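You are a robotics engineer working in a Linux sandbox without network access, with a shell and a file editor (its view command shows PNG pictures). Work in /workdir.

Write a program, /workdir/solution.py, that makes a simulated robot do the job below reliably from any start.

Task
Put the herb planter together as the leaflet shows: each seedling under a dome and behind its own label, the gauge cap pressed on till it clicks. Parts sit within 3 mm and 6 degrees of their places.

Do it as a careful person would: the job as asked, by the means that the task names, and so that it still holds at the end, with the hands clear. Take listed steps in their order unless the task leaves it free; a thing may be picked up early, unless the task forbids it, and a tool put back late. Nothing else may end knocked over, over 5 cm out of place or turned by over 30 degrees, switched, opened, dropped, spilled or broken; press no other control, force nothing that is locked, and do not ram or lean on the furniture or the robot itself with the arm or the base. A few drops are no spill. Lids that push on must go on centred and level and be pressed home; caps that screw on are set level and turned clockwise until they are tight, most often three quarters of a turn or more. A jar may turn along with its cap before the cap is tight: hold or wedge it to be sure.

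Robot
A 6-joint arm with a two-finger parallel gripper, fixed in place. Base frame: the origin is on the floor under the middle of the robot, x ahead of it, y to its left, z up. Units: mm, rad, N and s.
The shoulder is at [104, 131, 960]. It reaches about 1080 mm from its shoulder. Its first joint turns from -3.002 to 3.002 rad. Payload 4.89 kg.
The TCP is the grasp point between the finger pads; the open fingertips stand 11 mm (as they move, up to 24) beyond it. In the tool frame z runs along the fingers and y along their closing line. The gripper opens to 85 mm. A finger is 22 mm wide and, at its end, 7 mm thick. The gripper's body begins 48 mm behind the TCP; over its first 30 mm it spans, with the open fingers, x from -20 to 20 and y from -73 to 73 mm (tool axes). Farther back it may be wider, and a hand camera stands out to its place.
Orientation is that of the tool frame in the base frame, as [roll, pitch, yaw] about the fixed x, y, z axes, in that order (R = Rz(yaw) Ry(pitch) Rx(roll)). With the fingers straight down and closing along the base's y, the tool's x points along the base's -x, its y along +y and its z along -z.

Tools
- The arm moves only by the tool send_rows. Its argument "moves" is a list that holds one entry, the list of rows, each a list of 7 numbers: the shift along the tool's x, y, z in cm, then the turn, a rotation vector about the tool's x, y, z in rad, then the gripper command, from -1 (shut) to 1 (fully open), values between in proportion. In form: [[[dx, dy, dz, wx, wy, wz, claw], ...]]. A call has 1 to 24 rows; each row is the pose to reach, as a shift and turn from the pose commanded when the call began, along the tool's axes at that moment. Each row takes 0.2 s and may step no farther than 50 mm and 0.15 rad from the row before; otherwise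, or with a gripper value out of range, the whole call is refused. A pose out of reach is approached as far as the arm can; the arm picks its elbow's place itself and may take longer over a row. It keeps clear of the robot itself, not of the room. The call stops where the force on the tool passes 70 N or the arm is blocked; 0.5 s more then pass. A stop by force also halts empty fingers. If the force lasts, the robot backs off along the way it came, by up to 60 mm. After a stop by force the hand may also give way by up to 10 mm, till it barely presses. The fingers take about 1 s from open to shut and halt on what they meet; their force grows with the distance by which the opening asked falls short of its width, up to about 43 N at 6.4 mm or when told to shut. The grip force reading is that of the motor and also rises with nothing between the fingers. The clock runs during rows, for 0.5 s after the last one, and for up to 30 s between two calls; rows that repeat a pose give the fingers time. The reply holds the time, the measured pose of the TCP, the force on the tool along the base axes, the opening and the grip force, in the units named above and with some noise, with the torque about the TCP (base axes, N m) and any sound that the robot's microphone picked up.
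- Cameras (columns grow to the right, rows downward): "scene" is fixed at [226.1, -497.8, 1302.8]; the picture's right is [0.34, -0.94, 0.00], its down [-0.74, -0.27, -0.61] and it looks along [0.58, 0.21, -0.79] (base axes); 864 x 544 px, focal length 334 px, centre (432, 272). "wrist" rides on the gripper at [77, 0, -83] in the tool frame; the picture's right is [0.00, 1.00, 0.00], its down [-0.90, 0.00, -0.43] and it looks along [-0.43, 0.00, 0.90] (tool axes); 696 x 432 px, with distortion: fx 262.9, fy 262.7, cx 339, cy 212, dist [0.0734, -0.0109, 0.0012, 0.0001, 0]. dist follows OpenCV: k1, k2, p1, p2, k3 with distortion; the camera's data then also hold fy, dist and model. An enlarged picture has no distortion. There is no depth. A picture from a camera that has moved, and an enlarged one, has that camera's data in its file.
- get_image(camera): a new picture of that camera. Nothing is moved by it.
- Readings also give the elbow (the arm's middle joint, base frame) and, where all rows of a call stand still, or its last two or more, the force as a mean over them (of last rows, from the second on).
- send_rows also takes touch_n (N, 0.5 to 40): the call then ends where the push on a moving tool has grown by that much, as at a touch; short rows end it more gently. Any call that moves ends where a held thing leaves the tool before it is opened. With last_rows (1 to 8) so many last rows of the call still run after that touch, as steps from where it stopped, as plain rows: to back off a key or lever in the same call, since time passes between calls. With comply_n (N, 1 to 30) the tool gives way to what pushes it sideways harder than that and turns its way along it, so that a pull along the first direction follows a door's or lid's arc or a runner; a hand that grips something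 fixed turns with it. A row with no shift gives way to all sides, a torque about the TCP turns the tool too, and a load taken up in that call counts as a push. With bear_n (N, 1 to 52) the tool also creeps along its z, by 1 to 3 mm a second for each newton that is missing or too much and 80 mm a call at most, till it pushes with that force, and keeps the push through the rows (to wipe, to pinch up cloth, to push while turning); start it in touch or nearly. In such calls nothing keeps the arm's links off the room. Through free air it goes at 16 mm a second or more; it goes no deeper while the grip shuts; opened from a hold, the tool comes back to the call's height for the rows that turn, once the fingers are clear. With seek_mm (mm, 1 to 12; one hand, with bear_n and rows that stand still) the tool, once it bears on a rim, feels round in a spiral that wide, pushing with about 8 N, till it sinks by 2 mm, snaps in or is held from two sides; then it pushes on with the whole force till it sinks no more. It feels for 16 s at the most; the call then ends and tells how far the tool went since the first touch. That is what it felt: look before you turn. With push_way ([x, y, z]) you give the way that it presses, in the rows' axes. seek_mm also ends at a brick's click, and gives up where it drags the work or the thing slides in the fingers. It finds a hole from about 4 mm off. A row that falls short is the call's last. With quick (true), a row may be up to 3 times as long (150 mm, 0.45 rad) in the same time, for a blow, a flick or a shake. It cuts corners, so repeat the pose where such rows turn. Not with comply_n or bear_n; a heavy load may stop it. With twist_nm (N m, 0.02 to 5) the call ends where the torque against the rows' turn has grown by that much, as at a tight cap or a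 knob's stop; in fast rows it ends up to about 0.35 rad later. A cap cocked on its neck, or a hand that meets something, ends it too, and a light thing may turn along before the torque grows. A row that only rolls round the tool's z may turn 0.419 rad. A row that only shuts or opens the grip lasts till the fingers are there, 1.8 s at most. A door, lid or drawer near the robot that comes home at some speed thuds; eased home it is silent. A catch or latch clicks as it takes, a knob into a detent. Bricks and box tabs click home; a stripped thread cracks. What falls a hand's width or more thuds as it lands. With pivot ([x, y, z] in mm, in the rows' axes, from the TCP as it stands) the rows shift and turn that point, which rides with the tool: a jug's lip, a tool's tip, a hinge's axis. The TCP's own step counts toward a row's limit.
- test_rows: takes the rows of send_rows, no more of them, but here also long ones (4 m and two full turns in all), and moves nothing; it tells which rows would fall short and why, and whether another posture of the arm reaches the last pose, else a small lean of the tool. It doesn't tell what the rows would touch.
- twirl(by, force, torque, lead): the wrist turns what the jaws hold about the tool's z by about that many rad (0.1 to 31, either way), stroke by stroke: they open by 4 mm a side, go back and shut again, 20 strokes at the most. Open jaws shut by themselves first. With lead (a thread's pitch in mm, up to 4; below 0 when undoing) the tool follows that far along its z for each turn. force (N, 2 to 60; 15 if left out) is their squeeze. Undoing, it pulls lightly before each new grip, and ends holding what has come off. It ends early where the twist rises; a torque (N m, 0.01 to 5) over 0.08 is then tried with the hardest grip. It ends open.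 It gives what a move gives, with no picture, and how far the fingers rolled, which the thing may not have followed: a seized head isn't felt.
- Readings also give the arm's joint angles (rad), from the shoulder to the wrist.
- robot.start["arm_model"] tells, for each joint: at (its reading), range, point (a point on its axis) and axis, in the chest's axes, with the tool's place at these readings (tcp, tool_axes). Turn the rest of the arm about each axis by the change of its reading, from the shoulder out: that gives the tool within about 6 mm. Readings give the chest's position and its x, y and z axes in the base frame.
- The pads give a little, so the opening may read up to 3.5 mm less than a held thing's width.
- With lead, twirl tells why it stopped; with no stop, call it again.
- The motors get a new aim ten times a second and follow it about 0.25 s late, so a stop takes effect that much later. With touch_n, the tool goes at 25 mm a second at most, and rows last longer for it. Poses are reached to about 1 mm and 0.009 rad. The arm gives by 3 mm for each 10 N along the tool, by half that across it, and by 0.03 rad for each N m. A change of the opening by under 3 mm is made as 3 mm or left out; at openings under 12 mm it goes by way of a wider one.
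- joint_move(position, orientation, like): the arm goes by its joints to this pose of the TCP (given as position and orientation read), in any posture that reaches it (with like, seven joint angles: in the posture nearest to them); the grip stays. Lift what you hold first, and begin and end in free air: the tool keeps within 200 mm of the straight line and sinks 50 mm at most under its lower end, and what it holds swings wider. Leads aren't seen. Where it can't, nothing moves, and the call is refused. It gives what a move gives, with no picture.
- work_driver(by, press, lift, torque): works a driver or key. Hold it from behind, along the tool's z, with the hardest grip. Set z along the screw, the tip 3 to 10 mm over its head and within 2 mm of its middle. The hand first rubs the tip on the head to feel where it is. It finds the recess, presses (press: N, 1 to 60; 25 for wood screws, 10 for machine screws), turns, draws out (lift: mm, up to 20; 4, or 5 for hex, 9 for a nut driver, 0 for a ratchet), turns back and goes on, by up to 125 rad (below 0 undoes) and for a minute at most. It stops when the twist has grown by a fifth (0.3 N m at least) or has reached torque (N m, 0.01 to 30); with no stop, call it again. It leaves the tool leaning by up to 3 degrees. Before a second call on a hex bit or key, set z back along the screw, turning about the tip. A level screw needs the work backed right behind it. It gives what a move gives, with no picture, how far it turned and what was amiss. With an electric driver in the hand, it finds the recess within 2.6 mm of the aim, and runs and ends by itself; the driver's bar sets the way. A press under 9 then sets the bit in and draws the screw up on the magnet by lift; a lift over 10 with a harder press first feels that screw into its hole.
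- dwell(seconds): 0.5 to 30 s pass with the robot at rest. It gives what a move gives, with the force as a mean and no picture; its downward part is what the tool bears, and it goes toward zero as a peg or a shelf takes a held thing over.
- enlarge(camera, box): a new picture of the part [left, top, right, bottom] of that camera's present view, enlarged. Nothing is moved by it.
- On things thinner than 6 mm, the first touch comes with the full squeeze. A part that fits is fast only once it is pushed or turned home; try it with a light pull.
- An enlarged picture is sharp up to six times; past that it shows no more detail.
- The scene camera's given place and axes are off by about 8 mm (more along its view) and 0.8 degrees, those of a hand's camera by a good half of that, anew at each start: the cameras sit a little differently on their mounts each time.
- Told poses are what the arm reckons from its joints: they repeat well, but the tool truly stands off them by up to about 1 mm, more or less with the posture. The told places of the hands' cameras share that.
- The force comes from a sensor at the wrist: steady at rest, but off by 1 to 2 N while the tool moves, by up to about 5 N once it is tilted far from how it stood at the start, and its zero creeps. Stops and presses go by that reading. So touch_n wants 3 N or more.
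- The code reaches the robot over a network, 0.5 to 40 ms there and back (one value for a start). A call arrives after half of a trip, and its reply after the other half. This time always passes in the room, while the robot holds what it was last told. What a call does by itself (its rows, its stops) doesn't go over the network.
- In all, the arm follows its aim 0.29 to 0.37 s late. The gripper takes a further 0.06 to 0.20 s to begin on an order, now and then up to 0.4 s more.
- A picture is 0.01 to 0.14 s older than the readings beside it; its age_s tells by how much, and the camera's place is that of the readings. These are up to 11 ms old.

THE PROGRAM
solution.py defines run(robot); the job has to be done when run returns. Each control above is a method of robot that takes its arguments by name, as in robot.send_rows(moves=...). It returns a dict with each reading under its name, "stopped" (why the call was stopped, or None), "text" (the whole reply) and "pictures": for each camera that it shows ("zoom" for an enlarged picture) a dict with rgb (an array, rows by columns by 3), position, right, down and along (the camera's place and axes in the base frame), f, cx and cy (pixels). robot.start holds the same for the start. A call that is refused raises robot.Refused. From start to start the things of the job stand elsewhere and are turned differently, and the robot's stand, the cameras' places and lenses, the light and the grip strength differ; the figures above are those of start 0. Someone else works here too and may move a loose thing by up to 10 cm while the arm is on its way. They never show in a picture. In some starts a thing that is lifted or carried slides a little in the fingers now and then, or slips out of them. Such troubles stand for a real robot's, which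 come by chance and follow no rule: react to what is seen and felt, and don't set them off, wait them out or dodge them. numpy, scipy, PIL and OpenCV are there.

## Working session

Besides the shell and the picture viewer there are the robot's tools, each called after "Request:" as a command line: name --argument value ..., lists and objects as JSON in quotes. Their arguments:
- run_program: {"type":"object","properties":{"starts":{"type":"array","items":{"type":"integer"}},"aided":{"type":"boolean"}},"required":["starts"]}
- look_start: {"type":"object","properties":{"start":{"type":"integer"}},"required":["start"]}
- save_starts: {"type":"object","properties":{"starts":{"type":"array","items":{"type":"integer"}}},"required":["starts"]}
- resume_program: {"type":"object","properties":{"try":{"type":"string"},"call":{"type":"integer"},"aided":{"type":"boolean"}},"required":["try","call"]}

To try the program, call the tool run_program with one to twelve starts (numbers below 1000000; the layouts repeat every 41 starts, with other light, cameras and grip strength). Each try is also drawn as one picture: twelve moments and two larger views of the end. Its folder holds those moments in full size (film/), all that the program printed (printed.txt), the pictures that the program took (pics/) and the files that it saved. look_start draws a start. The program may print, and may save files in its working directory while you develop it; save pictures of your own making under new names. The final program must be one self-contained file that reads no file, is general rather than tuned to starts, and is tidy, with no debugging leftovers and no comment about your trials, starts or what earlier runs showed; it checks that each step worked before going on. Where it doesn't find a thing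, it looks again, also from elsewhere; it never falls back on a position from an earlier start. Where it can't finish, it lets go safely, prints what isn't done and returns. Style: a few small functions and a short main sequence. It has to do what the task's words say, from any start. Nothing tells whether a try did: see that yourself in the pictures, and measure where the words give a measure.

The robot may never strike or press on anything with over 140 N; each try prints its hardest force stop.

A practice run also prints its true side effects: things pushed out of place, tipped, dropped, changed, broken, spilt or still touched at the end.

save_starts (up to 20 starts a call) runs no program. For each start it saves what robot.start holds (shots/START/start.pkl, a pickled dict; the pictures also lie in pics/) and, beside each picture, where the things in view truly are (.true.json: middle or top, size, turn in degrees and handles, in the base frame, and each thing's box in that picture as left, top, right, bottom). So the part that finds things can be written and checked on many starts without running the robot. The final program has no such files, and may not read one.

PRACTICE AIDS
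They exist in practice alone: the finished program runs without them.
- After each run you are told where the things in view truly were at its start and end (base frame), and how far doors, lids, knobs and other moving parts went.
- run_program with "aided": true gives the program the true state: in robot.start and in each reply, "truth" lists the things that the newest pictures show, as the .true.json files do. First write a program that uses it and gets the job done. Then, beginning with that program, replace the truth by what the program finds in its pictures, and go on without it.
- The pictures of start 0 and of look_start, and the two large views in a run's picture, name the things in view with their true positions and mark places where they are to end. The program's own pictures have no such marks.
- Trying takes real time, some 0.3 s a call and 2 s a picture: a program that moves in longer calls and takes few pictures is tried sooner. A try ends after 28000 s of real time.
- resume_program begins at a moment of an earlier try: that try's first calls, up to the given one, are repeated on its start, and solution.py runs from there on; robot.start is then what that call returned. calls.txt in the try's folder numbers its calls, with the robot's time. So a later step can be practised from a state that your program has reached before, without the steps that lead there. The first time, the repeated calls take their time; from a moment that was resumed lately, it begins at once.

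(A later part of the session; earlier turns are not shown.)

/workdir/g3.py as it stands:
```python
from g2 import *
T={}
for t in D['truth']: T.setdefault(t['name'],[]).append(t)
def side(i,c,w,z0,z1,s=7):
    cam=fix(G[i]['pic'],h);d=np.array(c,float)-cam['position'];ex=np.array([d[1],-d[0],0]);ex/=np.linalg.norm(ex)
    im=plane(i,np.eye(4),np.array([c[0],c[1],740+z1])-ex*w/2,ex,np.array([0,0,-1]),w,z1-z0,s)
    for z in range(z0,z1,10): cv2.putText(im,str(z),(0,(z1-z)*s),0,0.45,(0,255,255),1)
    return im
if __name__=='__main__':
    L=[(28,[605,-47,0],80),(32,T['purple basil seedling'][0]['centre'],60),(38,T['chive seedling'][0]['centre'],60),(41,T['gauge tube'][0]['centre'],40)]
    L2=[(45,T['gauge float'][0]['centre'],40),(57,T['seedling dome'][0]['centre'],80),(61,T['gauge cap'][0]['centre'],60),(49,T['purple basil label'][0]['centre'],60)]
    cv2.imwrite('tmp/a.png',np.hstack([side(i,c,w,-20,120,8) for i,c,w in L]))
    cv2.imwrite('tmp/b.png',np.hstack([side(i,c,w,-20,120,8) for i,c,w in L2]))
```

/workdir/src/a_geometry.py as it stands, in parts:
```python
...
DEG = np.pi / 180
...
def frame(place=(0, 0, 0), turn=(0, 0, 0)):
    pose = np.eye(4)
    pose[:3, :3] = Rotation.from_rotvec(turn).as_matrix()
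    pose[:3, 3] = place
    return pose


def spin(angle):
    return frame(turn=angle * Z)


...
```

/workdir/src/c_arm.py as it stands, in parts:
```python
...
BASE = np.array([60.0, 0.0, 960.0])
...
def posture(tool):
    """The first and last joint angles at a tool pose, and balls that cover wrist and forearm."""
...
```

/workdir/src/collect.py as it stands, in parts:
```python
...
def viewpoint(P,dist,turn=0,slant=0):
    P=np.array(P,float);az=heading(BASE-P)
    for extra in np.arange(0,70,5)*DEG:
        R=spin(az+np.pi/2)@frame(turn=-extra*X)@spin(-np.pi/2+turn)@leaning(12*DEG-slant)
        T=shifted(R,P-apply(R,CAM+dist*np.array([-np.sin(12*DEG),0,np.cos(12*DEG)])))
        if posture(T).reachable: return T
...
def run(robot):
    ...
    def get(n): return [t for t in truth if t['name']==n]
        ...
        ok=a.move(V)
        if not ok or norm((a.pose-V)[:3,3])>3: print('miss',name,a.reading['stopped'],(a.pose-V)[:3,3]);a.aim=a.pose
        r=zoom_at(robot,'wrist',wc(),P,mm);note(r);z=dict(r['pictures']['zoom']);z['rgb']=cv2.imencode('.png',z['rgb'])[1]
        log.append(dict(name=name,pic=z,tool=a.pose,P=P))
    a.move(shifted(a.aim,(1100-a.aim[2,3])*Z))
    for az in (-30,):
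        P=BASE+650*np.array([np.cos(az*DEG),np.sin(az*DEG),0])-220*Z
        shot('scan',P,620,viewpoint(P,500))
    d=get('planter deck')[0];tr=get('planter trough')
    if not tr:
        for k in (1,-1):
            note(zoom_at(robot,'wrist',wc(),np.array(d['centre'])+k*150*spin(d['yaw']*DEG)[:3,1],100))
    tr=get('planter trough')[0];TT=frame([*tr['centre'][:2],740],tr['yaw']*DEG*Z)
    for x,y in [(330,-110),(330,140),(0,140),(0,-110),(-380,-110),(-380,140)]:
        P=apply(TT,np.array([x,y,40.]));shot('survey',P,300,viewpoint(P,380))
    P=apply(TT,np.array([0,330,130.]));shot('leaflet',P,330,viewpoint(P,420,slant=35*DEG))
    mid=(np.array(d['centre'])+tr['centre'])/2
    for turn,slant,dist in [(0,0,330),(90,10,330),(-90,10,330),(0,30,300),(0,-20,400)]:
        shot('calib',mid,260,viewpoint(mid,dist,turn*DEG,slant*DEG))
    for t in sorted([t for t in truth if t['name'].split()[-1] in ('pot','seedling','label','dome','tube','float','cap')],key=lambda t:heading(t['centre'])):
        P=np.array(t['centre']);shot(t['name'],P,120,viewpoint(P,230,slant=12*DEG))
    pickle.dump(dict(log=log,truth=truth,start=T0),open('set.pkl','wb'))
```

View /workdir/start0/pics/000_scene.png

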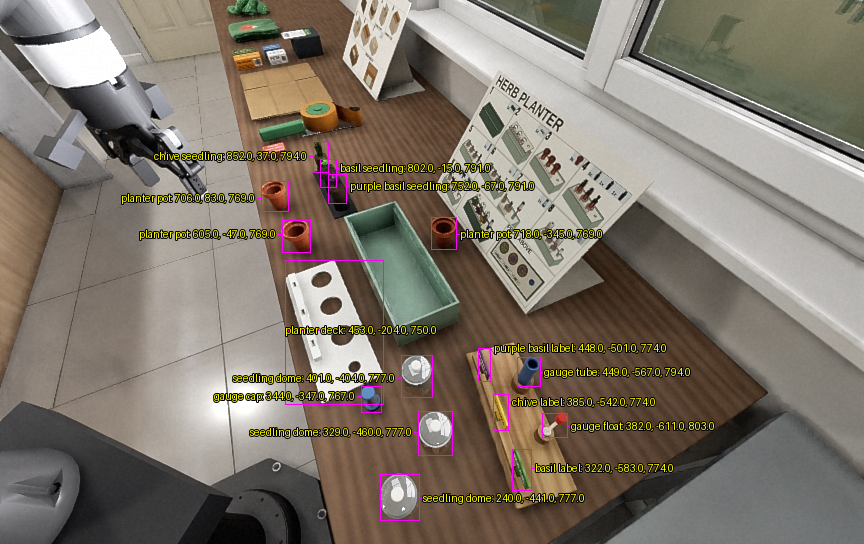

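```bash
cd /workdir && cat geo.py g4.py sheet.py; cat shots/20/pics/000_scene.true.json | head -c 2500; ls runs/011_start1 runs/010_start0; tail -30 runs/010_start0/printed.txt
```

```text
import pickle,cv2,numpy as np
from lib1 import *
from scipy.optimize import least_squares
from scipy.ndimage import map_coordinates
D=pickle.load(open('runs/006_start0/geo.pkl','rb'));G=D['log']
def back(c,u,v,z):
    d=c['along']+(u-c['cx'])/c['f']*c['right']+(v-c['cy'])/c['f']*c['down']
    return c['position']+d*(z-c['position'][2])/d[2]
def fix(c,h):
    A=np.column_stack([c['right'],c['down'],c['along']]);c=dict(c)
    c['position']=c['position']+A@h[:3];A=A@Rot.from_rotvec(h[3:6]/200).as_matrix()
    c['right'],c['down'],c['along']=A.T
    if len(h)>6: c['f']*=1+h[6]/200; c['cx']+=0
    return c
def frame(x,y,z,yaw): 
    T=np.eye(4);T[:3,:3]=Rot.from_rotvec([0,0,yaw]).as_matrix();T[:3,3]=x,y,z;return T
def ap(T,P): return P@T[:3,:3].T+T[:3,3]
def circle(x,y,z,r,n=40,a0=0,a1=2*np.pi):
    a=np.linspace(a0,a1,n,endpoint=False)
    return np.c_[x+r*np.cos(a),y+r*np.sin(a),np.full(n,z)],np.c_[-np.sin(a),np.cos(a),np.zeros(n)]
def seg(a,b,n=30):
    a,b=np.array(a,float),np.array(b,float);t=np.linspace(.06,.94,n)[:,None]
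    return a+(b-a)*t,np.tile((b-a)/np.linalg.norm(b-a),(n,1))
def rect(x0,x1,y0,y1,z,n=30):
    c=[(x0,y0,z),(x1,y0,z),(x1,y1,z),(x0,y1,z)]
    return [seg(c[i],c[(i+1)%4],n) for i in range(4)]
def search(c,P,Tn,w):
    im=c.setdefault('_f',cv2.GaussianBlur(c['rgb'].astype(np.float32),(0,0),0.8))
    uv=proj(c,P);t=proj(c,P+Tn*0.1)-uv;t/=np.linalg.norm(t,axis=1)[:,None];n=np.c_[t[:,1],-t[:,0]]
    s=np.arange(-w-1,w+1.01,0.5);q=uv[:,None]+s[None,:,None]*n[:,None]
    H,W=im.shape[:2];ok=((q[...,0]>1)&(q[...,0]<W-2)&(q[...,1]>1)&(q[...,1]<H-2)).all(1)
    v=sum(cv2.remap(im,(q[...,0]+k*t[:,None,0]-.5).astype(np.float32),(q[...,1]+k*t[:,None,1]-.5).astype(np.float32),cv2.INTER_LINEAR) for k in (-2,0,2))/3
    g=np.linalg.norm(v[:,2:]-v[:,:-2],axis=2);s=s[1:-1]
    k=(g*np.exp(-.5*(s/w)**2)).argmax(1);ok&=(k>0)&(k<len(s)-1);k=np.clip(k,1,len(s)-2);i=np.arange(len(k))
    a,b,d=g[i,k-1],g[i,k],g[i,k+1];off=s[k]+0.5*np.clip(0.5*(a-d)/(a-2*b+d-1e-9),-1,1)
    return uv+off[:,None]*n,n,ok&(b>3)
def fit(model,x0,views,ws,hfix=None,prior=None):
    x=np.array(x0,float)
    def cam(i,x): return fix(G[i]['pic'],x[:7] if hfix is None else hfix)
    for w in ws:
        M=[]
        for i in views:
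            G[i]['pic'].setdefault('_f',cv2.GaussianBlur(G[i]['pic']['rgb'].astype(np.float32),(0,0),0.8))
            c=cam(i,x);P,Tn,vis=model(x,c);q,n,ok=search(c,P,Tn,w);M.append((q,n,ok&vis))
        def res(x):
            out=[]
            for i,(q,n,ok) in zip(views,M):
                c=cam(i,x);P,_,_=model(x,c);out.append((((proj(c,P)-q)*n).sum(1))[ok])
            return np.concatenate(out+[(x-x0)*1e-2 if prior is None else prior(x)])
        s=least_squares(res,x,loss='cauchy',f_scale=max(w/5,.5),max_nfev=15);x=s.x
        print(w,len(s.fun),np.median(np.abs(s.fun)))
    return x
def draw(model,x,i,h,out=None,scale=1):
    c=fix(G[i]['pic'],h);P,_,vis=model(x,c);im=cv2.resize(c['rgb'][...,::-1],None,fx=scale,fy=scale,interpolation=cv2.INTER_CUBIC)
    for (u,v),k in zip(proj(c,P)*scale,vis):
        if k and abs(u)<1e4 and abs(v)<1e4: cv2.circle(im,(int(u),int(v)),1,(0,0,255),-1)
    cv2.imwrite(out or f'tmp/g/d{i}.png',im)
from g3 import *
def inside(S,P):
    r=np.hypot(P[...,0],P[...,1]);z=P[...,2];m=np.zeros(r.shape,bool)
    for z0,r0,z1,r1,ri in S: m|=(z>z0+.3)&(z<z1-.3)&(r<r0+(r1-r0)*(z-z0)/(z1-z0)-.3)&(r>ri+.3 if ri else True)
    return m
def round_model(build):
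    def model(x,c):
        S,rings,sides=build(*x[2:]);eye=c['position']-[x[0],x[1],Z0]
        E=[circle(0,0,z,r,48) for z,r in rings]
        for z0,r0,z1,r1 in sides:
            k=(r1-r0)/(z1-z0);re=r0+k*(eye[2]-z0);d=np.hypot(*eye[:2]);a=np.arctan2(eye[1],eye[0]);b=np.arccos(np.clip(re/d,-1,1))
            for s in(-1,1):
                u=np.array([np.cos(a+s*b),np.sin(a+s*b),0]);E.append(seg(u*r0+[0,0,z0],u*r1+[0,0,z1],20))
        P,t=[np.concatenate(k) for k in zip(*E)]
        d=eye-P;d/=np.linalg.norm(d,axis=1)[:,None]
        vis=~inside(S,P[:,None]+d[:,None]*np.geomspace(.5,120,40)[:,None]).any(1)
        return P+[x[0],x[1],Z0],t,vis
    return model
def go(name,build,x0,views,z0):
    global Z0;Z0=z0
    m=round_model(build);x0=np.array(x0,float);x=fit(m,x0,views,[6,4,3,2],hfix=h,prior=lambda x:(x-x0)*.3);print(name,x)
    for i in views: draw(m,x,i,h)
go('pot',lambda H,R,Ri,zb,zf,rh,r0,r1:([(0,r0,zb,r1,0),(zb,R,zf,R,0),(zf,R,H,R,Ri-.7)],[(H,R),(H,Ri),(zb,R),(zf,rh),(0,r0-.5)],[(0,r0,zb,r1),(zb,R,H,R)]),[605,-47,58,27,25.4,46,50,17.3,17,20],[27,28,29,30],740)
go('tube',lambda H,R,Ri,rb,zb:([(0,R,zb,R,0),(zb,R,H,R,Ri)],[(H,R),(H,Ri),(zb,rb)],[(30,R,H,R)]),[448.7,-567,88,10,8,6.6,86.5],[40,41,42,43],750)
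go('float',lambda H,R,rt,zb,rs,z2:([(0,R,z2,R,0),(z2,rs,zb,rs,0),(zb,R,H,R,0)],[(H,rt),(zb,R)],[(zb,R,H-1,R),(z2+5,rs,zb,rs),(25,R,z2,R)]),[381.5,-611,106,5.5,4.5,90,2,30],[44,45,46,47],750)
go('dome',lambda H,R,Ri,rk,zk,zt:([(zk,rk,zt,rk,0)],[(H,R),(H,Ri),(zk,rk),(zt-1,rk-.4)],[(0,R,H,R),(zk,rk,zt-2,rk)]),[401,-404,56,23.5,21.5,7.5,63,75],[56,57,58,59],740)
go('cap',lambda zc,R,ri,r,zb,zt:([(0,R,zc,R,0),(zb,r,zt,r,0)],[(zc,R),(0,R),(zc,ri),(zb,r),(zt-1,r-.5)],[(0,R,zc,R),(zc,r,zt-2,r)]),[343.6,-347,12,13,7.5,10.3,49,54],[60,61,62,63],740)
go('seed',lambda H,r0,r1,zr,R:([(0,r0,H,r1,0),(0,R,zr,R,0)],[(H-1,r1-.3),(zr,R)],[(zr,r0+(r1-r0)*zr/H,H-2,r1),(0,R,zr,R)]),[852,37,60,14,16.5,20,19],[37,38,39],745)
import sys,cv2,numpy as np
def sheet(files,out,cols=2,scale=1.0,label=True):
    ims=[]
    for f in files:
        im=cv2.imread(f)
        if scale!=1: im=cv2.resize(im,None,fx=scale,fy=scale,interpolation=cv2.INTER_AREA if scale<1 else cv2.INTER_CUBIC)
        if label: cv2.putText(im,f.split('/')[-1],(5,15),0,0.5,(0,255,255),1)
        ims.append(im)
    h=max(i.shape[0] for i in ims);w=max(i.shape[1] for i in ims)
    rows=(len(ims)+cols-1)//cols
    M=np.zeros((rows*h,cols*w,3),np.uint8)
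    for k,i in enumerate(ims):
        M[k//cols*h:k//cols*h+i.shape[0],k%cols*w:k%cols*w+i.shape[1]]=i
    cv2.imwrite(out,M)
if __name__=='__main__':
    sheet(sys.argv[4:],sys.argv[1],int(sys.argv[2]),float(sys.argv[3]))
{"time_s": 0.0, "things": [{"name": "planter deck", "centre": [555.0, -268.0, 750.0], "size": [286.0, 106.0, 20.0], "yaw": 41.0, "tilt": 0, "foot_top_z": [740.0, 760.0], "box": [325, 170, 435, 326]}, {"name": "planter pot", "centre": [767.0, -55.0, 769.0], "size": [54.0, 54.0, 58.0], "yaw": 118.0, "tilt": 0, "foot_top_z": [740.0, 798.0], "box": [301, 91, 332, 131]}, {"name": "basil seedling", "centre": [876.0, -137.0, 791.0], "size": [36.0, 34.0, 92.0], "yaw": -125.0, "tilt": 0, "foot_top_z": [745.0, 837.0], "box": [371, 56, 389, 95]}, {"name": "basil label", "centre": [377.0, -736.0, 774.0], "size": [46.0, 3.0, 48.0], "yaw": -127.0, "tilt": 0, "foot_top_z": [750.0, 798.0], "box": [652, 436, 693, 474]}, {"name": "seedling dome", "centre": [462.0, -503.0, 777.0], "size": [47.0, 47.0, 75.0], "yaw": -133.0, "tilt": 0, "foot_top_z": [740.0, 815.0], "box": [480, 307, 520, 354]}, {"name": "planter pot", "centre": [955.0, -340.0, 769.0], "size": [54.0, 54.0, 58.0], "yaw": 43.0, "tilt": 0, "foot_top_z": [740.0, 798.0], "box": [477, 68, 505, 107]}, {"name": "purple basil seedling", "centre": [834.0, -196.0, 791.0], "size": [36.0, 34.0, 92.0], "yaw": -125.0, "tilt": 0, "foot_top_z": [745.0, 837.0], "box": [391, 77, 409, 115]}, {"name": "purple basil label", "centre": [467.0, -616.0, 774.0], "size": [46.0, 3.0, 48.0], "yaw": -127.0, "tilt": 0, "foot_top_z": [750.0, 798.0], "box": [569, 334, 599, 368]}, {"name": "seedling dome", "centre": [412.0, -571.0, 777.0], "size": [47.0, 47.0, 75.0], "yaw": -108.0, "tilt": 0, "foot_top_z": [740.0, 815.0], "box": [516, 357,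 562, 404]}, {"name": "planter pot", "centre": [771.0, -458.0, 769.0], "size": [54.0, 54.0, 58.0], "yaw": 142.0, "tilt": 0, "foot_top_z": [740.0, 798.0], "box": [510, 145, 543, 186]}, {"name": "chive seedling", "centre": [917.0, -78.0, 794.0], "size": [33.0, 33.0, 98.0], "yaw": -125.0, "tilt": 0, "foot_top_z": [745.0, 843.0], "box": [353, 32, 371, 76]}, {"name": "chive label", "centre": [422.0, -676.0, 774.0], "size": [46.0, 3.0, 48.0], "yaw": -127.0, "tilt": 0, "foot_top_z": [750.0, 798.0], "box": [608, 382, 643, 418]}, {"name": "seedling dome", "centre": [331.0, -610.0, 777.0], "size": [47.0, 47.0, 75.0], "yaw": -133.0, "tilt": 0, "foot_top_z": [740.0, 815.0], "box": [529, 431, 580, 479]}, {"name": "gauge tube", "centre": [491.0, -677.0, 794.0], "size": [20.0, 20.0, 88.0], "yaw": -127.0, "tilt": 0, "foot_top_z": [750.0, 838.0], "box": [622, 329, 660, 361]}, {"name": "gauge float", "centre": [443.0, -741.0, 80runs/010_start0:
calls.txt
film
film.png
pics
printed.txt
solution.py

runs/011_start1:
calls.txt
film
film.png
pics
printed.txt
solution.py
grip 37.0 p [500.8  50.5 210.6] err [0.8 0.5 0.6] F [0.2, 0.2, 0.5] w 37.2 0.0  []
grip 0.0 p [ 343.9 -345.5   60.6] err [-0.8  1.3  0.6] F [0.0, 0.0, 1.1] w 20.7 43.1  []
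over p [ 449.8 -567.5  162.9] err [-1.3  0.4  0.1] F [0.4, 0.2, 0.8] w 20.4 42.6  []
    gauge cap [([451.0, -568.0, 869.0], -145.0, 0, [842.0, 896.0])]
bottom 101.6 p [ 449.1 -567.7  161.6] err [-2.   0.2  0. ] F [-0.1, 0.4, 0.7] w 20.4 42.7  []
bottom 100.6 p [ 449.1 -567.6  160.6] err [-2.   0.3  0.2] F [-0.1, 0.3, 0.8] w 20.4 42.4  []
bottom 99.5 p [ 449.2 -567.6  159.5] err [-1.9  0.3  0.3] F [-0.2, 0.1, 0.8] w 20.4 42.9  []
bottom 98.4 p [ 449.2 -567.7  158.4] err [-1.9  0.2  0.4] F [-0.1, 0.3, 2.7] w 20.4 43.0  []
bottom 98.4 p [ 449.2 -567.8  158.4] err [-1.9  0.1  1.6] F [-0.1, 0.3, 5.1] w 20.4 42.7  []
bottom 98.3 p [ 449.3 -567.9  158.3] err [-1.8 -0.   2.7] F [-0.1, 0.7, 7.5] w 20.4 42.6  []
bottom 98.3 p [ 449.3 -568.1  158.3] err [-1.8 -0.2  3.9] F [-0.4, 0.9, 9.4] w 20.4 42.5  []
bottom 98.3 p [ 449.2 -567.7  158.3] err [-1.9  0.2  5.1] F [-0.2, 0.7, 10.8] w 20.4 42.2  []
bottom 98.2 p [ 449.3 -568.2  158.2] err [-1.8 -0.3  6.2] F [-0.2, 0.9, 12.8] w 20.4 42.8  []
bottom 98.2 p [ 449.2 -568.   158.2] err [-1.9 -0.1  7.4] F [-0.3, 0.6, 14.9] w 20.4 43.2  []
bottom 98.3 p [ 449.4 -568.7  158.3] err [-1.7 -0.8  8.7] F [-0.4, 1.1, 19.1] w 20.4 42.6  []
bottom 98.2 p [ 449.5 -568.8  158.2] err [-1.6 -0.9  9.8] F [-0.4, 1.0, 20.9] w 20.4 42.5  []
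bottom 98.2 p [ 449.6 -569.1  158.2] err [-1.5 -1.2 11. ] F [-0.4, 1.2, 23.0] w 20.4 42.4  []
bottom 98.1 p [ 449.6 -568.8  158.1] err [-1.5 -0.9 12.1] F [0.3, 1.0, 24.7] w 20.4 42.7  []
bottom 97.7 p [ 450.2 -569.   157.7] err [-0.9 -1.1 12.9] F [0.7, 0.7, 26.6] w 20.4 42.8  []
bottom 97.4 p [ 450.8 -568.6  157.4] err [-0.3 -0.7 13.8] F [0.7, 0.8, 28.4] w 20.7 42.9  []
bottom 97.1 p [ 450.6 -568.8  157.1] err [-0.5 -0.9 14.7] F [1.6, 0.9, 30.4] w 20.7 42.9  []
bottom 96.3 p [ 450.8 -569.1  156.3] err [-0.3 -1.2 15.1] F [2.7, 1.0, 30.8] w 20.7 42.6  []
bottom 95.5 p [ 451.4 -569.5  155.5] err [ 0.3 -1.6 15.5] F [3.4, 0.7, 31.5] w 20.7 42.8  []
bottom 91.2 p [ 451.4 -570.2  151.2] err [ 0.3 -2.3 12.4] F [4.6, -2.2, 25.7] w 20.7 41.9  []
bottom 91.1 p [ 451.7 -570.3  151.1] err [ 0.6 -2.4 13.5] F [5.1, -4.4, 27.1] w 20.7 42.7  []
bottom 91.0 p [ 451.8 -570.   151. ] err [ 0.7 -2.1 14.6] F [5.2, -3.9, 29.2] w 20.7 42.2  []
    gauge cap [([450.0, -568.0, 860.0], -151.0, 16, [830.0, 891.0])]
pull p [ 450.1 -569.2  171.1] err [-1.7  0.8  0.1] F [-0.1, -0.2, -0.2] w 20.7 42.6  []
    gauge cap [([448.0, -567.0, 881.0], -151.0, 17, [850.0, 911.0])]
    gauge tube [([445.0, -563.0, 794.0], -140.0, 4, [750.0, 839.0])]
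```

```bash
cd /workdir && python3 - <<'E'
s=open('src/collect.py').read()
a=s.index("    d=get('planter deck')[0]");b=s.index("    for x,y in [(330")
s=s[:a]+"""    d=get('planter deck')[0];yaw=d['yaw']*DEG
    if spin(yaw)[:2,1]@(np.array(d['centre'])-BASE)[:2]<0: yaw+=np.pi
    tr=dict(centre=np.array(d['centre'])+160*spin(yaw)[:3,1]);TT=frame([*tr['centre'][:2],740],yaw*Z)
"""+s[b:]
open('src/collect.py','w').write(s)
E
cat src/a_geometry.py src/c_arm.py src/collect.py > solution.py; python3 -c "import solution"
```

```text
(no output)
```

Request:
run_program --starts '[1,22]' --aided true

```text
start 1: the program ran to its end; ended at 75 s after 62 calls; force stops 0; side effects: none; picture: runs/012_start1/film.png
truly, at the start (base frame, mm): planter deck middle [501.0, -230.0, 750.0], turned -133.0 degrees; planter pot middle [1098.0, -183.0, 769.0], turned -127.0 degrees; basil seedling middle [838.0, -71.0, 791.0], turned -145.0 degrees; basil label middle [419.0, -628.0, 774.0], turned -121.0 degrees; seedling dome middle [448.0, -430.0, 777.0], turned -123.0 degrees; planter pot middle [677.0, -94.0, 769.0], turned 153.0 degrees; purple basil seedling middle [779.0, -112.0, 791.0], turned -145.0 degrees; purple basil label middle [497.0, -500.0, 774.0], turned -121.0 degrees; seedling dome middle [346.0, -487.0, 777.0], turned -133.0 degrees; planter pot middle [962.0, -140.0, 769.0], turned -19.0 degrees; chive seedling middle [898.0, -30.0, 794.0], turned -145.0 degrees; chive label middle [458.0, -564.0, 774.0], turned -121.0 degrees; seedling dome middle [284.0, -587.0, 777.0], turned 171.0 degrees; gauge tube middle [527.0, -559.0, 794.0], turned -121.0 degrees; gauge float middle [485.0, -627.0, 803.0], turned -121.0 degrees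; gauge cap middle [331.0, -360.0, 767.0], turned -107.0 degrees
truly, at the end (base frame, mm): planter deck middle [501.0, -230.0, 750.0], turned -133.0 degrees; planter pot middle [1098.0, -183.0, 769.0], turned -127.0 degrees; basil seedling middle [838.0, -71.0, 791.0], turned -145.0 degrees; basil label middle [419.0, -628.0, 774.0], turned -121.0 degrees; seedling dome middle [448.0, -430.0, 777.0], turned -123.0 degrees; planter pot middle [677.0, -94.0, 769.0], turned 153.0 degrees; purple basil seedling middle [779.0, -112.0, 791.0], turned -145.0 degrees; purple basil label middle [497.0, -500.0, 774.0], turned -121.0 degrees; seedling dome middle [346.0, -487.0, 777.0], turned -133.0 degrees; planter pot middle [962.0, -140.0, 769.0], turned -19.0 degrees; chive seedling middle [898.0, -30.0, 794.0], turned -145.0 degrees; chive label middle [458.0, -564.0, 774.0], turned -121.0 degrees; seedling dome middle [284.0, -587.0, 777.0], turned 171.0 degrees; gauge tube middle [527.0, -559.0, 794.0], turned -121.0 degrees; gauge float middle [485.0, -627.0, 803.0], turned -121.0 degrees; gauge cap middle [331.0, -360.0, 767.0], turned -107.0 degrees
no view survey
no view survey
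no view survey
no view survey
no view calib
no view planter pot
no view planter pot

start 22: the program ran to its end; ended at 77 s after 68 calls; force stops 0; side effects: none; picture: runs/012_start22/film.png
truly, at the start (base frame, mm): planter deck middle [536.0, -149.0, 750.0], turned -86.0 degrees; planter pot middle [521.0, 186.0, 769.0], turned 165.0 degrees; basil seedling middle [744.0, 168.0, 791.0], turned -87.0 degrees; basil label middle [726.0, -549.0, 774.0], turned -88.0 degrees; seedling dome middle [633.0, -346.0, 777.0], turned -103.0 degrees; planter pot middle [532.0, 99.0, 769.0], turned 150.0 degrees; purple basil seedling middle [748.0, 96.0, 791.0], turned -87.0 degrees; purple basil label middle [720.0, -399.0, 774.0], turned -88.0 degrees; seedling dome middle [634.0, -421.0, 777.0], turned -92.0 degrees; planter pot middle [860.0, 249.0, 769.0], turned -167.0 degrees; chive seedling middle [741.0, 240.0, 794.0], turned -87.0 degrees; chive label middle [723.0, -474.0, 774.0], turned -88.0 degrees; seedling dome middle [562.0, -510.0, 777.0], turned -120.0 degrees; gauge tube middle [778.0, -432.0, 794.0], turned -88.0 degrees; gauge float middle [781.0, -512.0, 803.0], turned -88.0 degrees; gauge cap middle [505.0, -367.0, 752.0], turned 129.0 degrees
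truly, at the end (base frame, mm): planter deck middle [536.0, -149.0, 750.0], turned -86.0 degrees; planter pot middle [521.0, 186.0, 769.0], turned 165.0 degrees; basil seedling middle [744.0, 168.0, 791.0], turned -87.0 degrees; planter pot middle [532.0, 99.0, 769.0], turned 150.0 degrees; purple basil seedling middle [748.0, 96.0, 791.0], turned -87.0 degrees; planter pot middle [860.0, 249.0, 769.0], turned -167.0 degrees; chive seedling middle [741.0, 240.0, 794.0], turned -87.0 degrees; seedling dome middle [562.0, -510.0, 777.0], turned -120.0 degrees; gauge cap middle [505.0, -367.0, 752.0], turned 129.0 degrees; seedling holder middle [744.0, 168.0, 754.0], turned -87.0 degrees; tomato seed tin middle [519.0, 450.0, 751.0], turned 0.0 degrees; planter trough middle [674.0, -130.0, 775.0], turned -90.0 degrees; green tape gun middle [647.0, 544.0, 769.0], turned 2.0 degrees
no view survey
no view survey
no view survey
no view calib
miss basil label None [-31.0163787    7.06079866  -0.37394817]
no view gauge float
```

```bash
cd /workdir && sed -i 's/frame(turn=-extra\*X)/frame(turn=extra*X)/' src/collect.py && cat src/a_geometry.py src/c_arm.py src/collect.py > solution.py; python3 -c "
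from solution import *
for P in [(1100,-183,770),(600,-280,770),(860,249,770),(300,-600,770)]:
  for d,s in [(380,0),(230,12)]:
    V=viewpoint(P,d,slant=s*DEG);print(V[:3,3].round(),V[:3,2].round(2),round(posture(V).roll,2))
"
```

```text
[ 987. -163. 1035.] [ 0.38 -0.07 -0.92] -0.15
[1055. -175.  908.] [ 0.49 -0.09 -0.87] -0.13
[ 652. -307. 1053.] [-0.18  0.1  -0.98] -0.18
[ 626. -293.  912.] [ 0.  0. -1.] -0.21
[ 844.  244. 1058.] [ 0.05  0.02 -1.  ] -0.17
[888. 258. 912.] [-0.  0. -1.] -0.15
[ 322. -654. 1053.] [-0.08  0.19 -0.98] -0.17
[ 311. -627.  912.] [ 0.  0. -1.] -0.2
```

Request:
run_program --starts '[1,22,0,2,3,4]' --aided true

```text
start 1: the program ran to its end; ended at 95 s after 80 calls; force stops 0; side effects: none; picture: runs/013_start1/film.png
truly, at the start (base frame, mm): planter deck middle [501.0, -230.0, 750.0], turned -133.0 degrees; planter pot middle [1098.0, -183.0, 769.0], turned -127.0 degrees; basil seedling middle [838.0, -71.0, 791.0], turned -145.0 degrees; basil label middle [419.0, -628.0, 774.0], turned -121.0 degrees; seedling dome middle [448.0, -430.0, 777.0], turned -123.0 degrees; planter pot middle [677.0, -94.0, 769.0], turned 153.0 degrees; purple basil seedling middle [779.0, -112.0, 791.0], turned -145.0 degrees; purple basil label middle [497.0, -500.0, 774.0], turned -121.0 degrees; seedling dome middle [346.0, -487.0, 777.0], turned -133.0 degrees; planter pot middle [962.0, -140.0, 769.0], turned -19.0 degrees; chive seedling middle [898.0, -30.0, 794.0], turned -145.0 degrees; chive label middle [458.0, -564.0, 774.0], turned -121.0 degrees; seedling dome middle [284.0, -587.0, 777.0], turned 171.0 degrees; gauge tube middle [527.0, -559.0, 794.0], turned -121.0 degrees; gauge float middle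 [485.0, -627.0, 803.0], turned -121.0 degrees; gauge cap middle [331.0, -360.0, 767.0], turned -107.0 degrees
truly, at the end (base frame, mm): planter deck middle [501.0, -230.0, 750.0], turned -133.0 degrees; planter pot middle [1098.0, -183.0, 769.0], turned -127.0 degrees; basil seedling middle [838.0, -71.0, 791.0], turned -145.0 degrees; basil label middle [419.0, -628.0, 774.0], turned -121.0 degrees; seedling dome middle [448.0, -430.0, 777.0], turned -123.0 degrees; planter pot middle [677.0, -94.0, 769.0], turned 153.0 degrees; purple basil seedling middle [779.0, -112.0, 791.0], turned -145.0 degrees; purple basil label middle [497.0, -500.0, 774.0], turned -121.0 degrees; seedling dome middle [346.0, -487.0, 777.0], turned -133.0 degrees; planter pot middle [962.0, -140.0, 769.0], turned -19.0 degrees; chive seedling middle [898.0, -30.0, 794.0], turned -145.0 degrees; chive label middle [458.0, -564.0, 774.0], turned -121.0 degrees; seedling dome middle [284.0, -587.0, 777.0], turned 171.0 degrees; gauge tube middle [527.0, -559.0, 794.0], turned -121.0 degrees; gauge float middle [485.0, -627.0, 803.0], turned -121.0 degrees; gauge cap middle [331.0, -360.0, 767.0], turned -107.0 degrees
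miss planter pot None [-10.37824339  -3.23736171  -0.44320135]
miss purple basil seedling None [-1.03259792 -0.40869128 -9.77394817]

start 22: the program ran to its end; ended at 90 s after 80 calls; force stops 0; side effects: none; picture: runs/013_start22/film.png
truly, at the start (base frame, mm): planter deck middle [536.0, -149.0, 750.0], turned -86.0 degrees; planter pot middle [521.0, 186.0, 769.0], turned 165.0 degrees; basil seedling middle [744.0, 168.0, 791.0], turned -87.0 degrees; basil label middle [726.0, -549.0, 774.0], turned -88.0 degrees; seedling dome middle [633.0, -346.0, 777.0], turned -103.0 degrees; planter pot middle [532.0, 99.0, 769.0], turned 150.0 degrees; purple basil seedling middle [748.0, 96.0, 791.0], turned -87.0 degrees; purple basil label middle [720.0, -399.0, 774.0], turned -88.0 degrees; seedling dome middle [634.0, -421.0, 777.0], turned -92.0 degrees; planter pot middle [860.0, 249.0, 769.0], turned -167.0 degrees; chive seedling middle [741.0, 240.0, 794.0], turned -87.0 degrees; chive label middle [723.0, -474.0, 774.0], turned -88.0 degrees; seedling dome middle [562.0, -510.0, 777.0], turned -120.0 degrees; gauge tube middle [778.0, -432.0, 794.0], turned -88.0 degrees; gauge float middle [781.0, -512.0, 803.0], turned -88.0 degrees; gauge cap middle [505.0, -367.0, 752.0], turned 129.0 degrees
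truly, at the end (base frame, mm): planter deck middle [536.0, -149.0, 750.0], turned -86.0 degrees; planter pot middle [521.0, 186.0, 769.0], turned 165.0 degrees; basil seedling middle [744.0, 168.0, 791.0], turned -87.0 degrees; planter pot middle [532.0, 99.0, 769.0], turned 150.0 degrees; purple basil seedling middle [748.0, 96.0, 791.0], turned -87.0 degrees; planter pot middle [860.0, 249.0, 769.0], turned -167.0 degrees; chive seedling middle [741.0, 240.0, 794.0], turned -87.0 degrees; seedling dome middle [562.0, -510.0, 777.0], turned -120.0 degrees; gauge cap middle [505.0, -367.0, 752.0], turned 129.0 degrees; seedling holder middle [744.0, 168.0, 754.0], turned -87.0 degrees; tomato seed tin middle [519.0, 450.0, 751.0], turned 0.0 degrees; planter trough middle [674.0, -130.0, 775.0], turned -90.0 degrees; green tape gun middle [647.0, 544.0, 769.0], turned 2.0 degrees
miss basil label None [-3.13163787e+01  7.26079866e+00  2.60518312e-02]
miss planter pot None [-4.46191991 -1.77202257  1.02605183]

start 0: the program ran to its end; ended at 97 s after 80 calls; force stops 0; side effects: none; picture: runs/013_start0/film.png
truly, at the start (base frame, mm): planter deck middle [453.0, -204.0, 750.0], turned -134.0 degrees; planter pot middle [706.0, 83.0, 769.0], turned 31.0 degrees; basil seedling middle [802.0, -15.0, 791.0], turned -134.0 degrees; basil label middle [322.0, -583.0, 774.0], turned -147.0 degrees; seedling dome middle [401.0, -404.0, 777.0], turned -148.0 degrees; planter pot middle [605.0, -47.0, 769.0], turned -144.0 degrees; purple basil seedling middle [752.0, -67.0, 791.0], turned -134.0 degrees; purple basil label middle [448.0, -501.0, 774.0], turned -147.0 degrees; seedling dome middle [329.0, -460.0, 777.0], turned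 -133.0 degrees; planter pot middle [718.0, -345.0, 769.0], turned 99.0 degrees; chive seedling middle [852.0, 37.0, 794.0], turned -134.0 degrees; chive label middle [385.0, -542.0, 774.0], turned -147.0 degrees; seedling dome middle [240.0, -441.0, 777.0], turned -131.0 degrees; gauge tube middle [449.0, -567.0, 794.0], turned -147.0 degrees; gauge float middle [382.0, -611.0, 803.0], turned -147.0 degrees; gauge cap middle [344.0, -347.0, 767.0], turned -137.0 degrees
truly, at the end (base frame, mm): planter deck middle [453.0, -204.0, 750.0], turned -134.0 degrees; planter pot middle [706.0, 83.0, 769.0], turned 31.0 degrees; basil seedling middle [802.0, -15.0, 791.0], turned -134.0 degrees; basil label middle [322.0, -583.0, 774.0], turned -147.0 degrees; seedling dome middle [401.0, -404.0, 777.0], turned -148.0 degrees; planter pot middle [605.0, -47.0, 769.0], turned -144.0 degrees; purple basil seedling middle [752.0, -67.0, 791.0], turned -134.0 degrees; purple basil label middle [448.0, -501.0, 774.0], turned -147.0 degrees; seedling dome middle [329.0, -460.0, 777.0], turned -133.0 degrees; planter pot middle [718.0, -345.0, 769.0], turned 99.0 degrees; chive seedling middle [852.0, 37.0, 794.0], turned -134.0 degrees; chive label middle [385.0, -542.0, 774.0], turned -147.0 degrees; seedling dome middle [240.0, -441.0, 777.0], turned -131.0 degrees; gauge tube middle [449.0, -567.0, 794.0], turned -147.0 degrees; gauge float middle [382.0, -611.0, 803.0], turned -147.0 degrees; gauge cap middle [344.0, -347.0, 767.0], turned -137.0 degrees

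start 2: the program ran to its end; ended at 98 s after 82 calls; force stops 0; side effects: none; picture: runs/013_start2/film.png
truly, at the start (base frame, mm): planter deck middle [650.0, -251.0, 750.0], turned -134.0 degrees; planter pot middle [789.0, -86.0, 769.0], turned 168.0 degrees; basil seedling middle [986.0, -186.0, 791.0], turned -143.0 degrees; basil label middle [539.0, -682.0, 774.0], turned -152.0 degrees; seedling dome middle [573.0, -489.0, 777.0], turned -136.0 degrees; planter pot middle [896.0, -30.0, 769.0], turned 40.0 degrees; purple basil seedling middle [929.0, -230.0, 791.0], turned -143.0 degrees; purple basil label middle [671.0, -611.0, 774.0], turned -152.0 degrees; seedling dome middle [473.0, -516.0, 777.0], turned -143.0 degrees; planter pot middle [1017.0, 46.0, 769.0], turned 119.0 degrees; chive seedling middle [1044.0, -143.0, 794.0], turned -143.0 degrees; chive label middle [605.0, -647.0, 774.0], turned -152.0 degrees; seedling dome middle [423.0, -600.0, 777.0], turned 15.0 degrees; gauge tube middle [667.0, -677.0, 794.0], turned -152.0 degrees; gauge float middle [596.0, -715.0, 803.0], turned -152.0 degrees; gauge cap middle [454.0, -418.0, 752.0], turned 120.0 degrees
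truly, at the end (base frame, mm): planter deck middle [650.0, -251.0, 750.0], turned -134.0 degrees; planter pot middle [839.0, -172.0, 769.0], turned 177.0 degrees; basil seedling middle [986.0, -186.0, 791.0], turned -143.0 degrees; basil label middle [539.0, -682.0, 774.0], turned -152.0 degrees; seedling dome middle [573.0, -489.0, 777.0], turned -136.0 degrees; planter pot middle [896.0, -30.0, 769.0], turned 40.0 degrees; purple basil seedling middle [929.0, -230.0, 791.0], turned -143.0 degrees; purple basil label middle [671.0, -611.0, 774.0], turned -152.0 degrees; seedling dome middle [473.0, -516.0, 777.0], turned -143.0 degrees; planter pot middle [1017.0, 46.0, 769.0], turned 119.0 degrees; chive seedling middle [1044.0, -143.0, 794.0], turned -143.0 degrees; chive label middle [605.0, -647.0, 774.0], turned -152.0 degrees; seedling dome middle [423.0, -600.0, 777.0], turned 15.0 degrees; gauge tube middle [667.0, -677.0, 794.0], turned -152.0 degrees; gauge float middle [596.0, -715.0, 803.0], turned -152.0 degrees; gauge cap middle [454.0, -418.0, 752.0], turned 120.0 degrees
miss calib None [ 46.27614724 -51.882944     2.79545105]
miss seedling dome None [ 6.58204571e-02 -1.83132103e-02 -5.72739482e+01]
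miss chive label None [-7.99926792  8.61766301 -0.07394817]
miss purple basil label None [-22.53359586  20.03359586  -0.47394817]
miss purple basil seedling None [-39.93969102 -29.3282751   -1.27692612]
miss planter pot None [ -0.67935676  -0.88131045 -44.77394817]
miss planter pot None [-4.26154084 -1.85353322  0.12605183]

start 3: the program ran to its end; ended at 95 s after 78 calls; force stops 0; side effects: none; picture: runs/013_start3/film.png
truly, at the start (base frame, mm): planter deck middle [636.0, -187.0, 750.0], turned -134.0 degrees; planter pot middle [823.0, -7.0, 769.0], turned 35.0 degrees; basil seedling middle [839.0, -190.0, 791.0], turned -138.0 degrees; basil label middle [365.0, -730.0, 774.0], turned -126.0 degrees; seedling dome middle [429.0, -405.0, 777.0], turned 111.0 degrees; planter pot middle [903.0, -272.0, 769.0], turned -33.0 degrees; purple basil seedling middle [786.0, -237.0, 791.0], turned -138.0 degrees; purple basil label middle [453.0, -609.0, 774.0], turned -126.0 degrees; seedling dome middle [376.0, -572.0, 777.0], turned 109.0 degrees; planter pot middle [679.0, -536.0, 769.0], turned -124.0 degrees; chive seedling middle [893.0, -142.0, 794.0], turned -138.0 degrees; chive label middle [409.0, -670.0, 774.0], turned -126.0 degrees; seedling dome middle [279.0, -508.0, 777.0], turned -100.0 degrees; gauge tube middle [478.0, -671.0, 794.0], turned -126.0 degrees; gauge float middle [430.0, -735.0, 803.0], turned -126.0 degrees; gauge cap middle [390.0, -466.0, 767.0], turned -157.0 degrees
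truly, at the end (base frame, mm): planter deck middle [636.0, -187.0, 750.0], turned -134.0 degrees; planter pot middle [823.0, -7.0, 769.0], turned 35.0 degrees; basil seedling middle [839.0, -190.0, 791.0], turned -138.0 degrees; basil label middle [365.0, -730.0, 774.0], turned -126.0 degrees; seedling dome middle [429.0, -405.0, 777.0], turned 111.0 degrees; planter pot middle [903.0, -272.0, 769.0], turned -33.0 degrees; purple basil seedling middle [786.0, -237.0, 791.0], turned -138.0 degrees; purple basil label middle [453.0, -609.0, 774.0], turned -126.0 degrees; seedling dome middle [376.0, -572.0, 777.0], turned 109.0 degrees; planter pot middle [679.0, -536.0, 769.0], turned -124.0 degrees; chive seedling middle [893.0, -142.0, 794.0], turned -138.0 degrees; chive label middle [409.0, -670.0, 774.0], turned -126.0 degrees; seedling dome middle [279.0, -508.0, 777.0], turned -100.0 degrees; gauge tube middle [478.0, -671.0, 794.0], turned -126.0 degrees; gauge float middle [430.0, -735.0, 803.0], turned -126.0 degrees; gauge cap middle [390.0, -466.0, 767.0], turned -157.0 degrees
miss planter pot None [ -0.37908317   0.26769801 -23.37394817]

start 4: the program ran to its end; ended at 105 s after 84 calls; force stops 0; side effects: none; picture: runs/013_start4/film.png
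truly, at the start (base frame, mm): planter deck middle [529.0, -287.0, 750.0], turned -139.0 degrees; planter pot middle [1036.0, -342.0, 769.0], turned -106.0 degrees; basil seedling middle [901.0, -206.0, 791.0], turned -136.0 degrees; basil label middle [393.0, -712.0, 774.0], turned -129.0 degrees; seedling dome middle [428.0, -504.0, 777.0], turned -110.0 degrees; planter pot middle [653.0, -117.0, 769.0], turned -12.0 degrees; purple basil seedling middle [850.0, -257.0, 791.0], turned -136.0 degrees; purple basil label middle [487.0, -595.0, 774.0], turned -129.0 degrees; seedling dome middle [360.0, -563.0, 777.0], turned -137.0 degrees; planter pot middle [729.0, -181.0, 769.0], turned -136.0 degrees; chive seedling middle [953.0, -156.0, 794.0], turned -136.0 degrees; chive label middle [440.0, -653.0, 774.0], turned -129.0 degrees; seedling dome middle [261.0, -579.0, 777.0], turned -130.0 degrees; gauge tube middle [509.0, -657.0, 794.0], turned -129.0 degrees; gauge float middle [459.0, -720.0, 803.0], turned -129.0 degrees; gauge cap middle [315.0, -424.0, 767.0], turned -127.0 degrees
truly, at the end (base frame, mm): planter deck middle [529.0, -287.0, 750.0], turned -139.0 degrees; planter pot middle [1036.0, -342.0, 769.0], turned -106.0 degrees; basil seedling middle [901.0, -206.0, 791.0], turned -136.0 degrees; basil label middle [393.0, -712.0, 774.0], turned -129.0 degrees; seedling dome middle [428.0, -504.0, 777.0], turned -110.0 degrees; planter pot middle [653.0, -117.0, 769.0], turned -12.0 degrees; purple basil seedling middle [850.0, -257.0, 791.0], turned -136.0 degrees; purple basil label middle [487.0, -595.0, 774.0], turned -129.0 degrees; seedling dome middle [360.0, -563.0, 777.0], turned -137.0 degrees; planter pot middle [729.0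, -181.0, 769.0], turned -136.0 degrees; chive seedling middle [953.0, -156.0, 794.0], turned -136.0 degrees; chive label middle [440.0, -653.0, 774.0], turned -129.0 degrees; seedling dome middle [261.0, -579.0, 777.0], turned -130.0 degrees; gauge tube middle [509.0, -657.0, 794.0], turned -129.0 degrees; gauge float middle [459.0, -720.0, 803.0], turned -129.0 degrees; gauge cap middle [315.0, -424.0, 767.0], turned -127.0 degrees
miss planter pot None [-31.43341015  -7.39628456  -0.30422714]
miss basil seedling None [-31.9424399    4.24238124  -1.07394817]
```

```bash
cd /workdir && cut -c1-220 runs/013_start3/calls.txt | head -90; ls runs/013_start3 runs/013_start3/pics | head -20
```

```text
1 1.5 s send_rows
2 5.7 s send_rows
3 5.7 s enlarge
4 8.6 s send_rows
5 8.6 s enlarge
6 10.2 s send_rows
7 10.2 s enlarge
8 12.6 s send_rows
9 12.6 s enlarge
10 14.2 s send_rows
11 14.2 s enlarge
12 17.5 s send_rows
13 17.5 s enlarge
14 20.0 s send_rows
15 20.0 s enlarge
16 22.7 s send_rows
17 22.7 s enlarge
18 23.5 s send_rows
19 26.2 s send_rows
20 27.8 s send_rows
21 27.8 s enlarge
22 30.9 s send_rows
23 30.9 s enlarge
24 35.5 s send_rows
25 37.1 s send_rows
26 37.1 s enlarge
27 40.3 s send_rows
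28 40.3 s enlarge
29 41.6 s send_rows
30 43.4 s send_rows
31 45.1 s send_rows
32 45.1 s enlarge
33 45.9 s send_rows
34 49.8 s send_rows
35 51.2 s send_rows
36 51.2 s enlarge
37 52.6 s send_rows
38 54.4 s send_rows
39 55.9 s send_rows
40 55.9 s enlarge
41 57.3 s send_rows
42 59.3 s send_rows
43 60.5 s send_rows
44 60.5 s enlarge
45 61.8 s send_rows
46 61.8 s enlarge
47 63.1 s send_rows
48 63.1 s enlarge
49 64.5 s send_rows
50 66.0 s send_rows
51 67.2 s send_rows
52 67.2 s enlarge
53 68.2 s send_rows
54 68.2 s enlarge
55 69.7 s send_rows
56 71.1 s send_rows
57 72.5 s send_rows
58 72.5 s enlarge
59 73.5 s send_rows
60 73.5 s enlarge
61 75.0 s send_rows
62 77.2 s send_rows
63 78.6 s send_rows
64 78.6 s enlarge
65 80.1 s send_rows
66 83.4 s send_rows
67 85.5 s send_rows
68 85.5 s enlarge
69 86.7 s send_rows
70 86.7 s enlarge
71 88.8 s send_rows
72 88.8 s enlarge
73 89.9 s send_rows
74 89.9 s enlarge
75 91.2 s send_rows
76 92.8 s send_rows
77 95.1 s send_rows
78 95.1 s enlarge
runs/013_start3:
calls.txt
film
film.png
pics
printed.txt
set.pkl
solution.py

runs/013_start3/pics:
000_scene.json
000_scene.png
000_wrist.json
000_wrist.png
004_zoom.json
004_zoom.png
006_zoom.json
006_zoom.png
008_zoom.json
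008_zoom.png
```

```bash
cd /workdir && cat > data.py <<'E'
import pickle,glob,cv2,numpy as np
def load(s):
    f=sorted(glob.glob(f'runs/*_start{s}/set.pkl'))[-1];D=pickle.load(open(f,'rb'))
    for l in D['log']: l['pic']['rgb']=cv2.imdecode(l['pic']['rgb'],1)
    return D
def tile(ims,cols,scale,out,names=None):
    ims=[cv2.resize(np.ascontiguousarray(i[...,::-1] if i.ndim==3 else np.dstack([i]*3)),None,fx=scale,fy=scale,interpolation=cv2.INTER_AREA) for i in ims]
    h=max(i.shape[0] for i in ims);w=max(i.shape[1] for i in ims);M=np.zeros((-(-len(ims)//cols)*h,cols*w,3),np.uint8)
    for k,i in enumerate(ims):
        if names: cv2.putText(i,str(names[k]),(4,14),0,0.5,(0,255,255),1)
        M[k//cols*h:k//cols*h+i.shape[0],k%cols*w:k%cols*w+i.shape[1]]=i
    cv2.imwrite(out,M)
E
python3 -c "
from data import *
tile([[l for l in load(s)['log'] if l['name']=='leaflet'][0]['pic']['rgb'] for s in (0,1,2,3,4,22)],3,0.7,'tmp/a.png',(0,1,2,3,4,22))
tile([l['pic']['rgb'] for l in load(1)['log'] if l['name'] in('scan','survey','calib')],4,0.53,'tmp/b.png')
"
```

```text
(no output)
```

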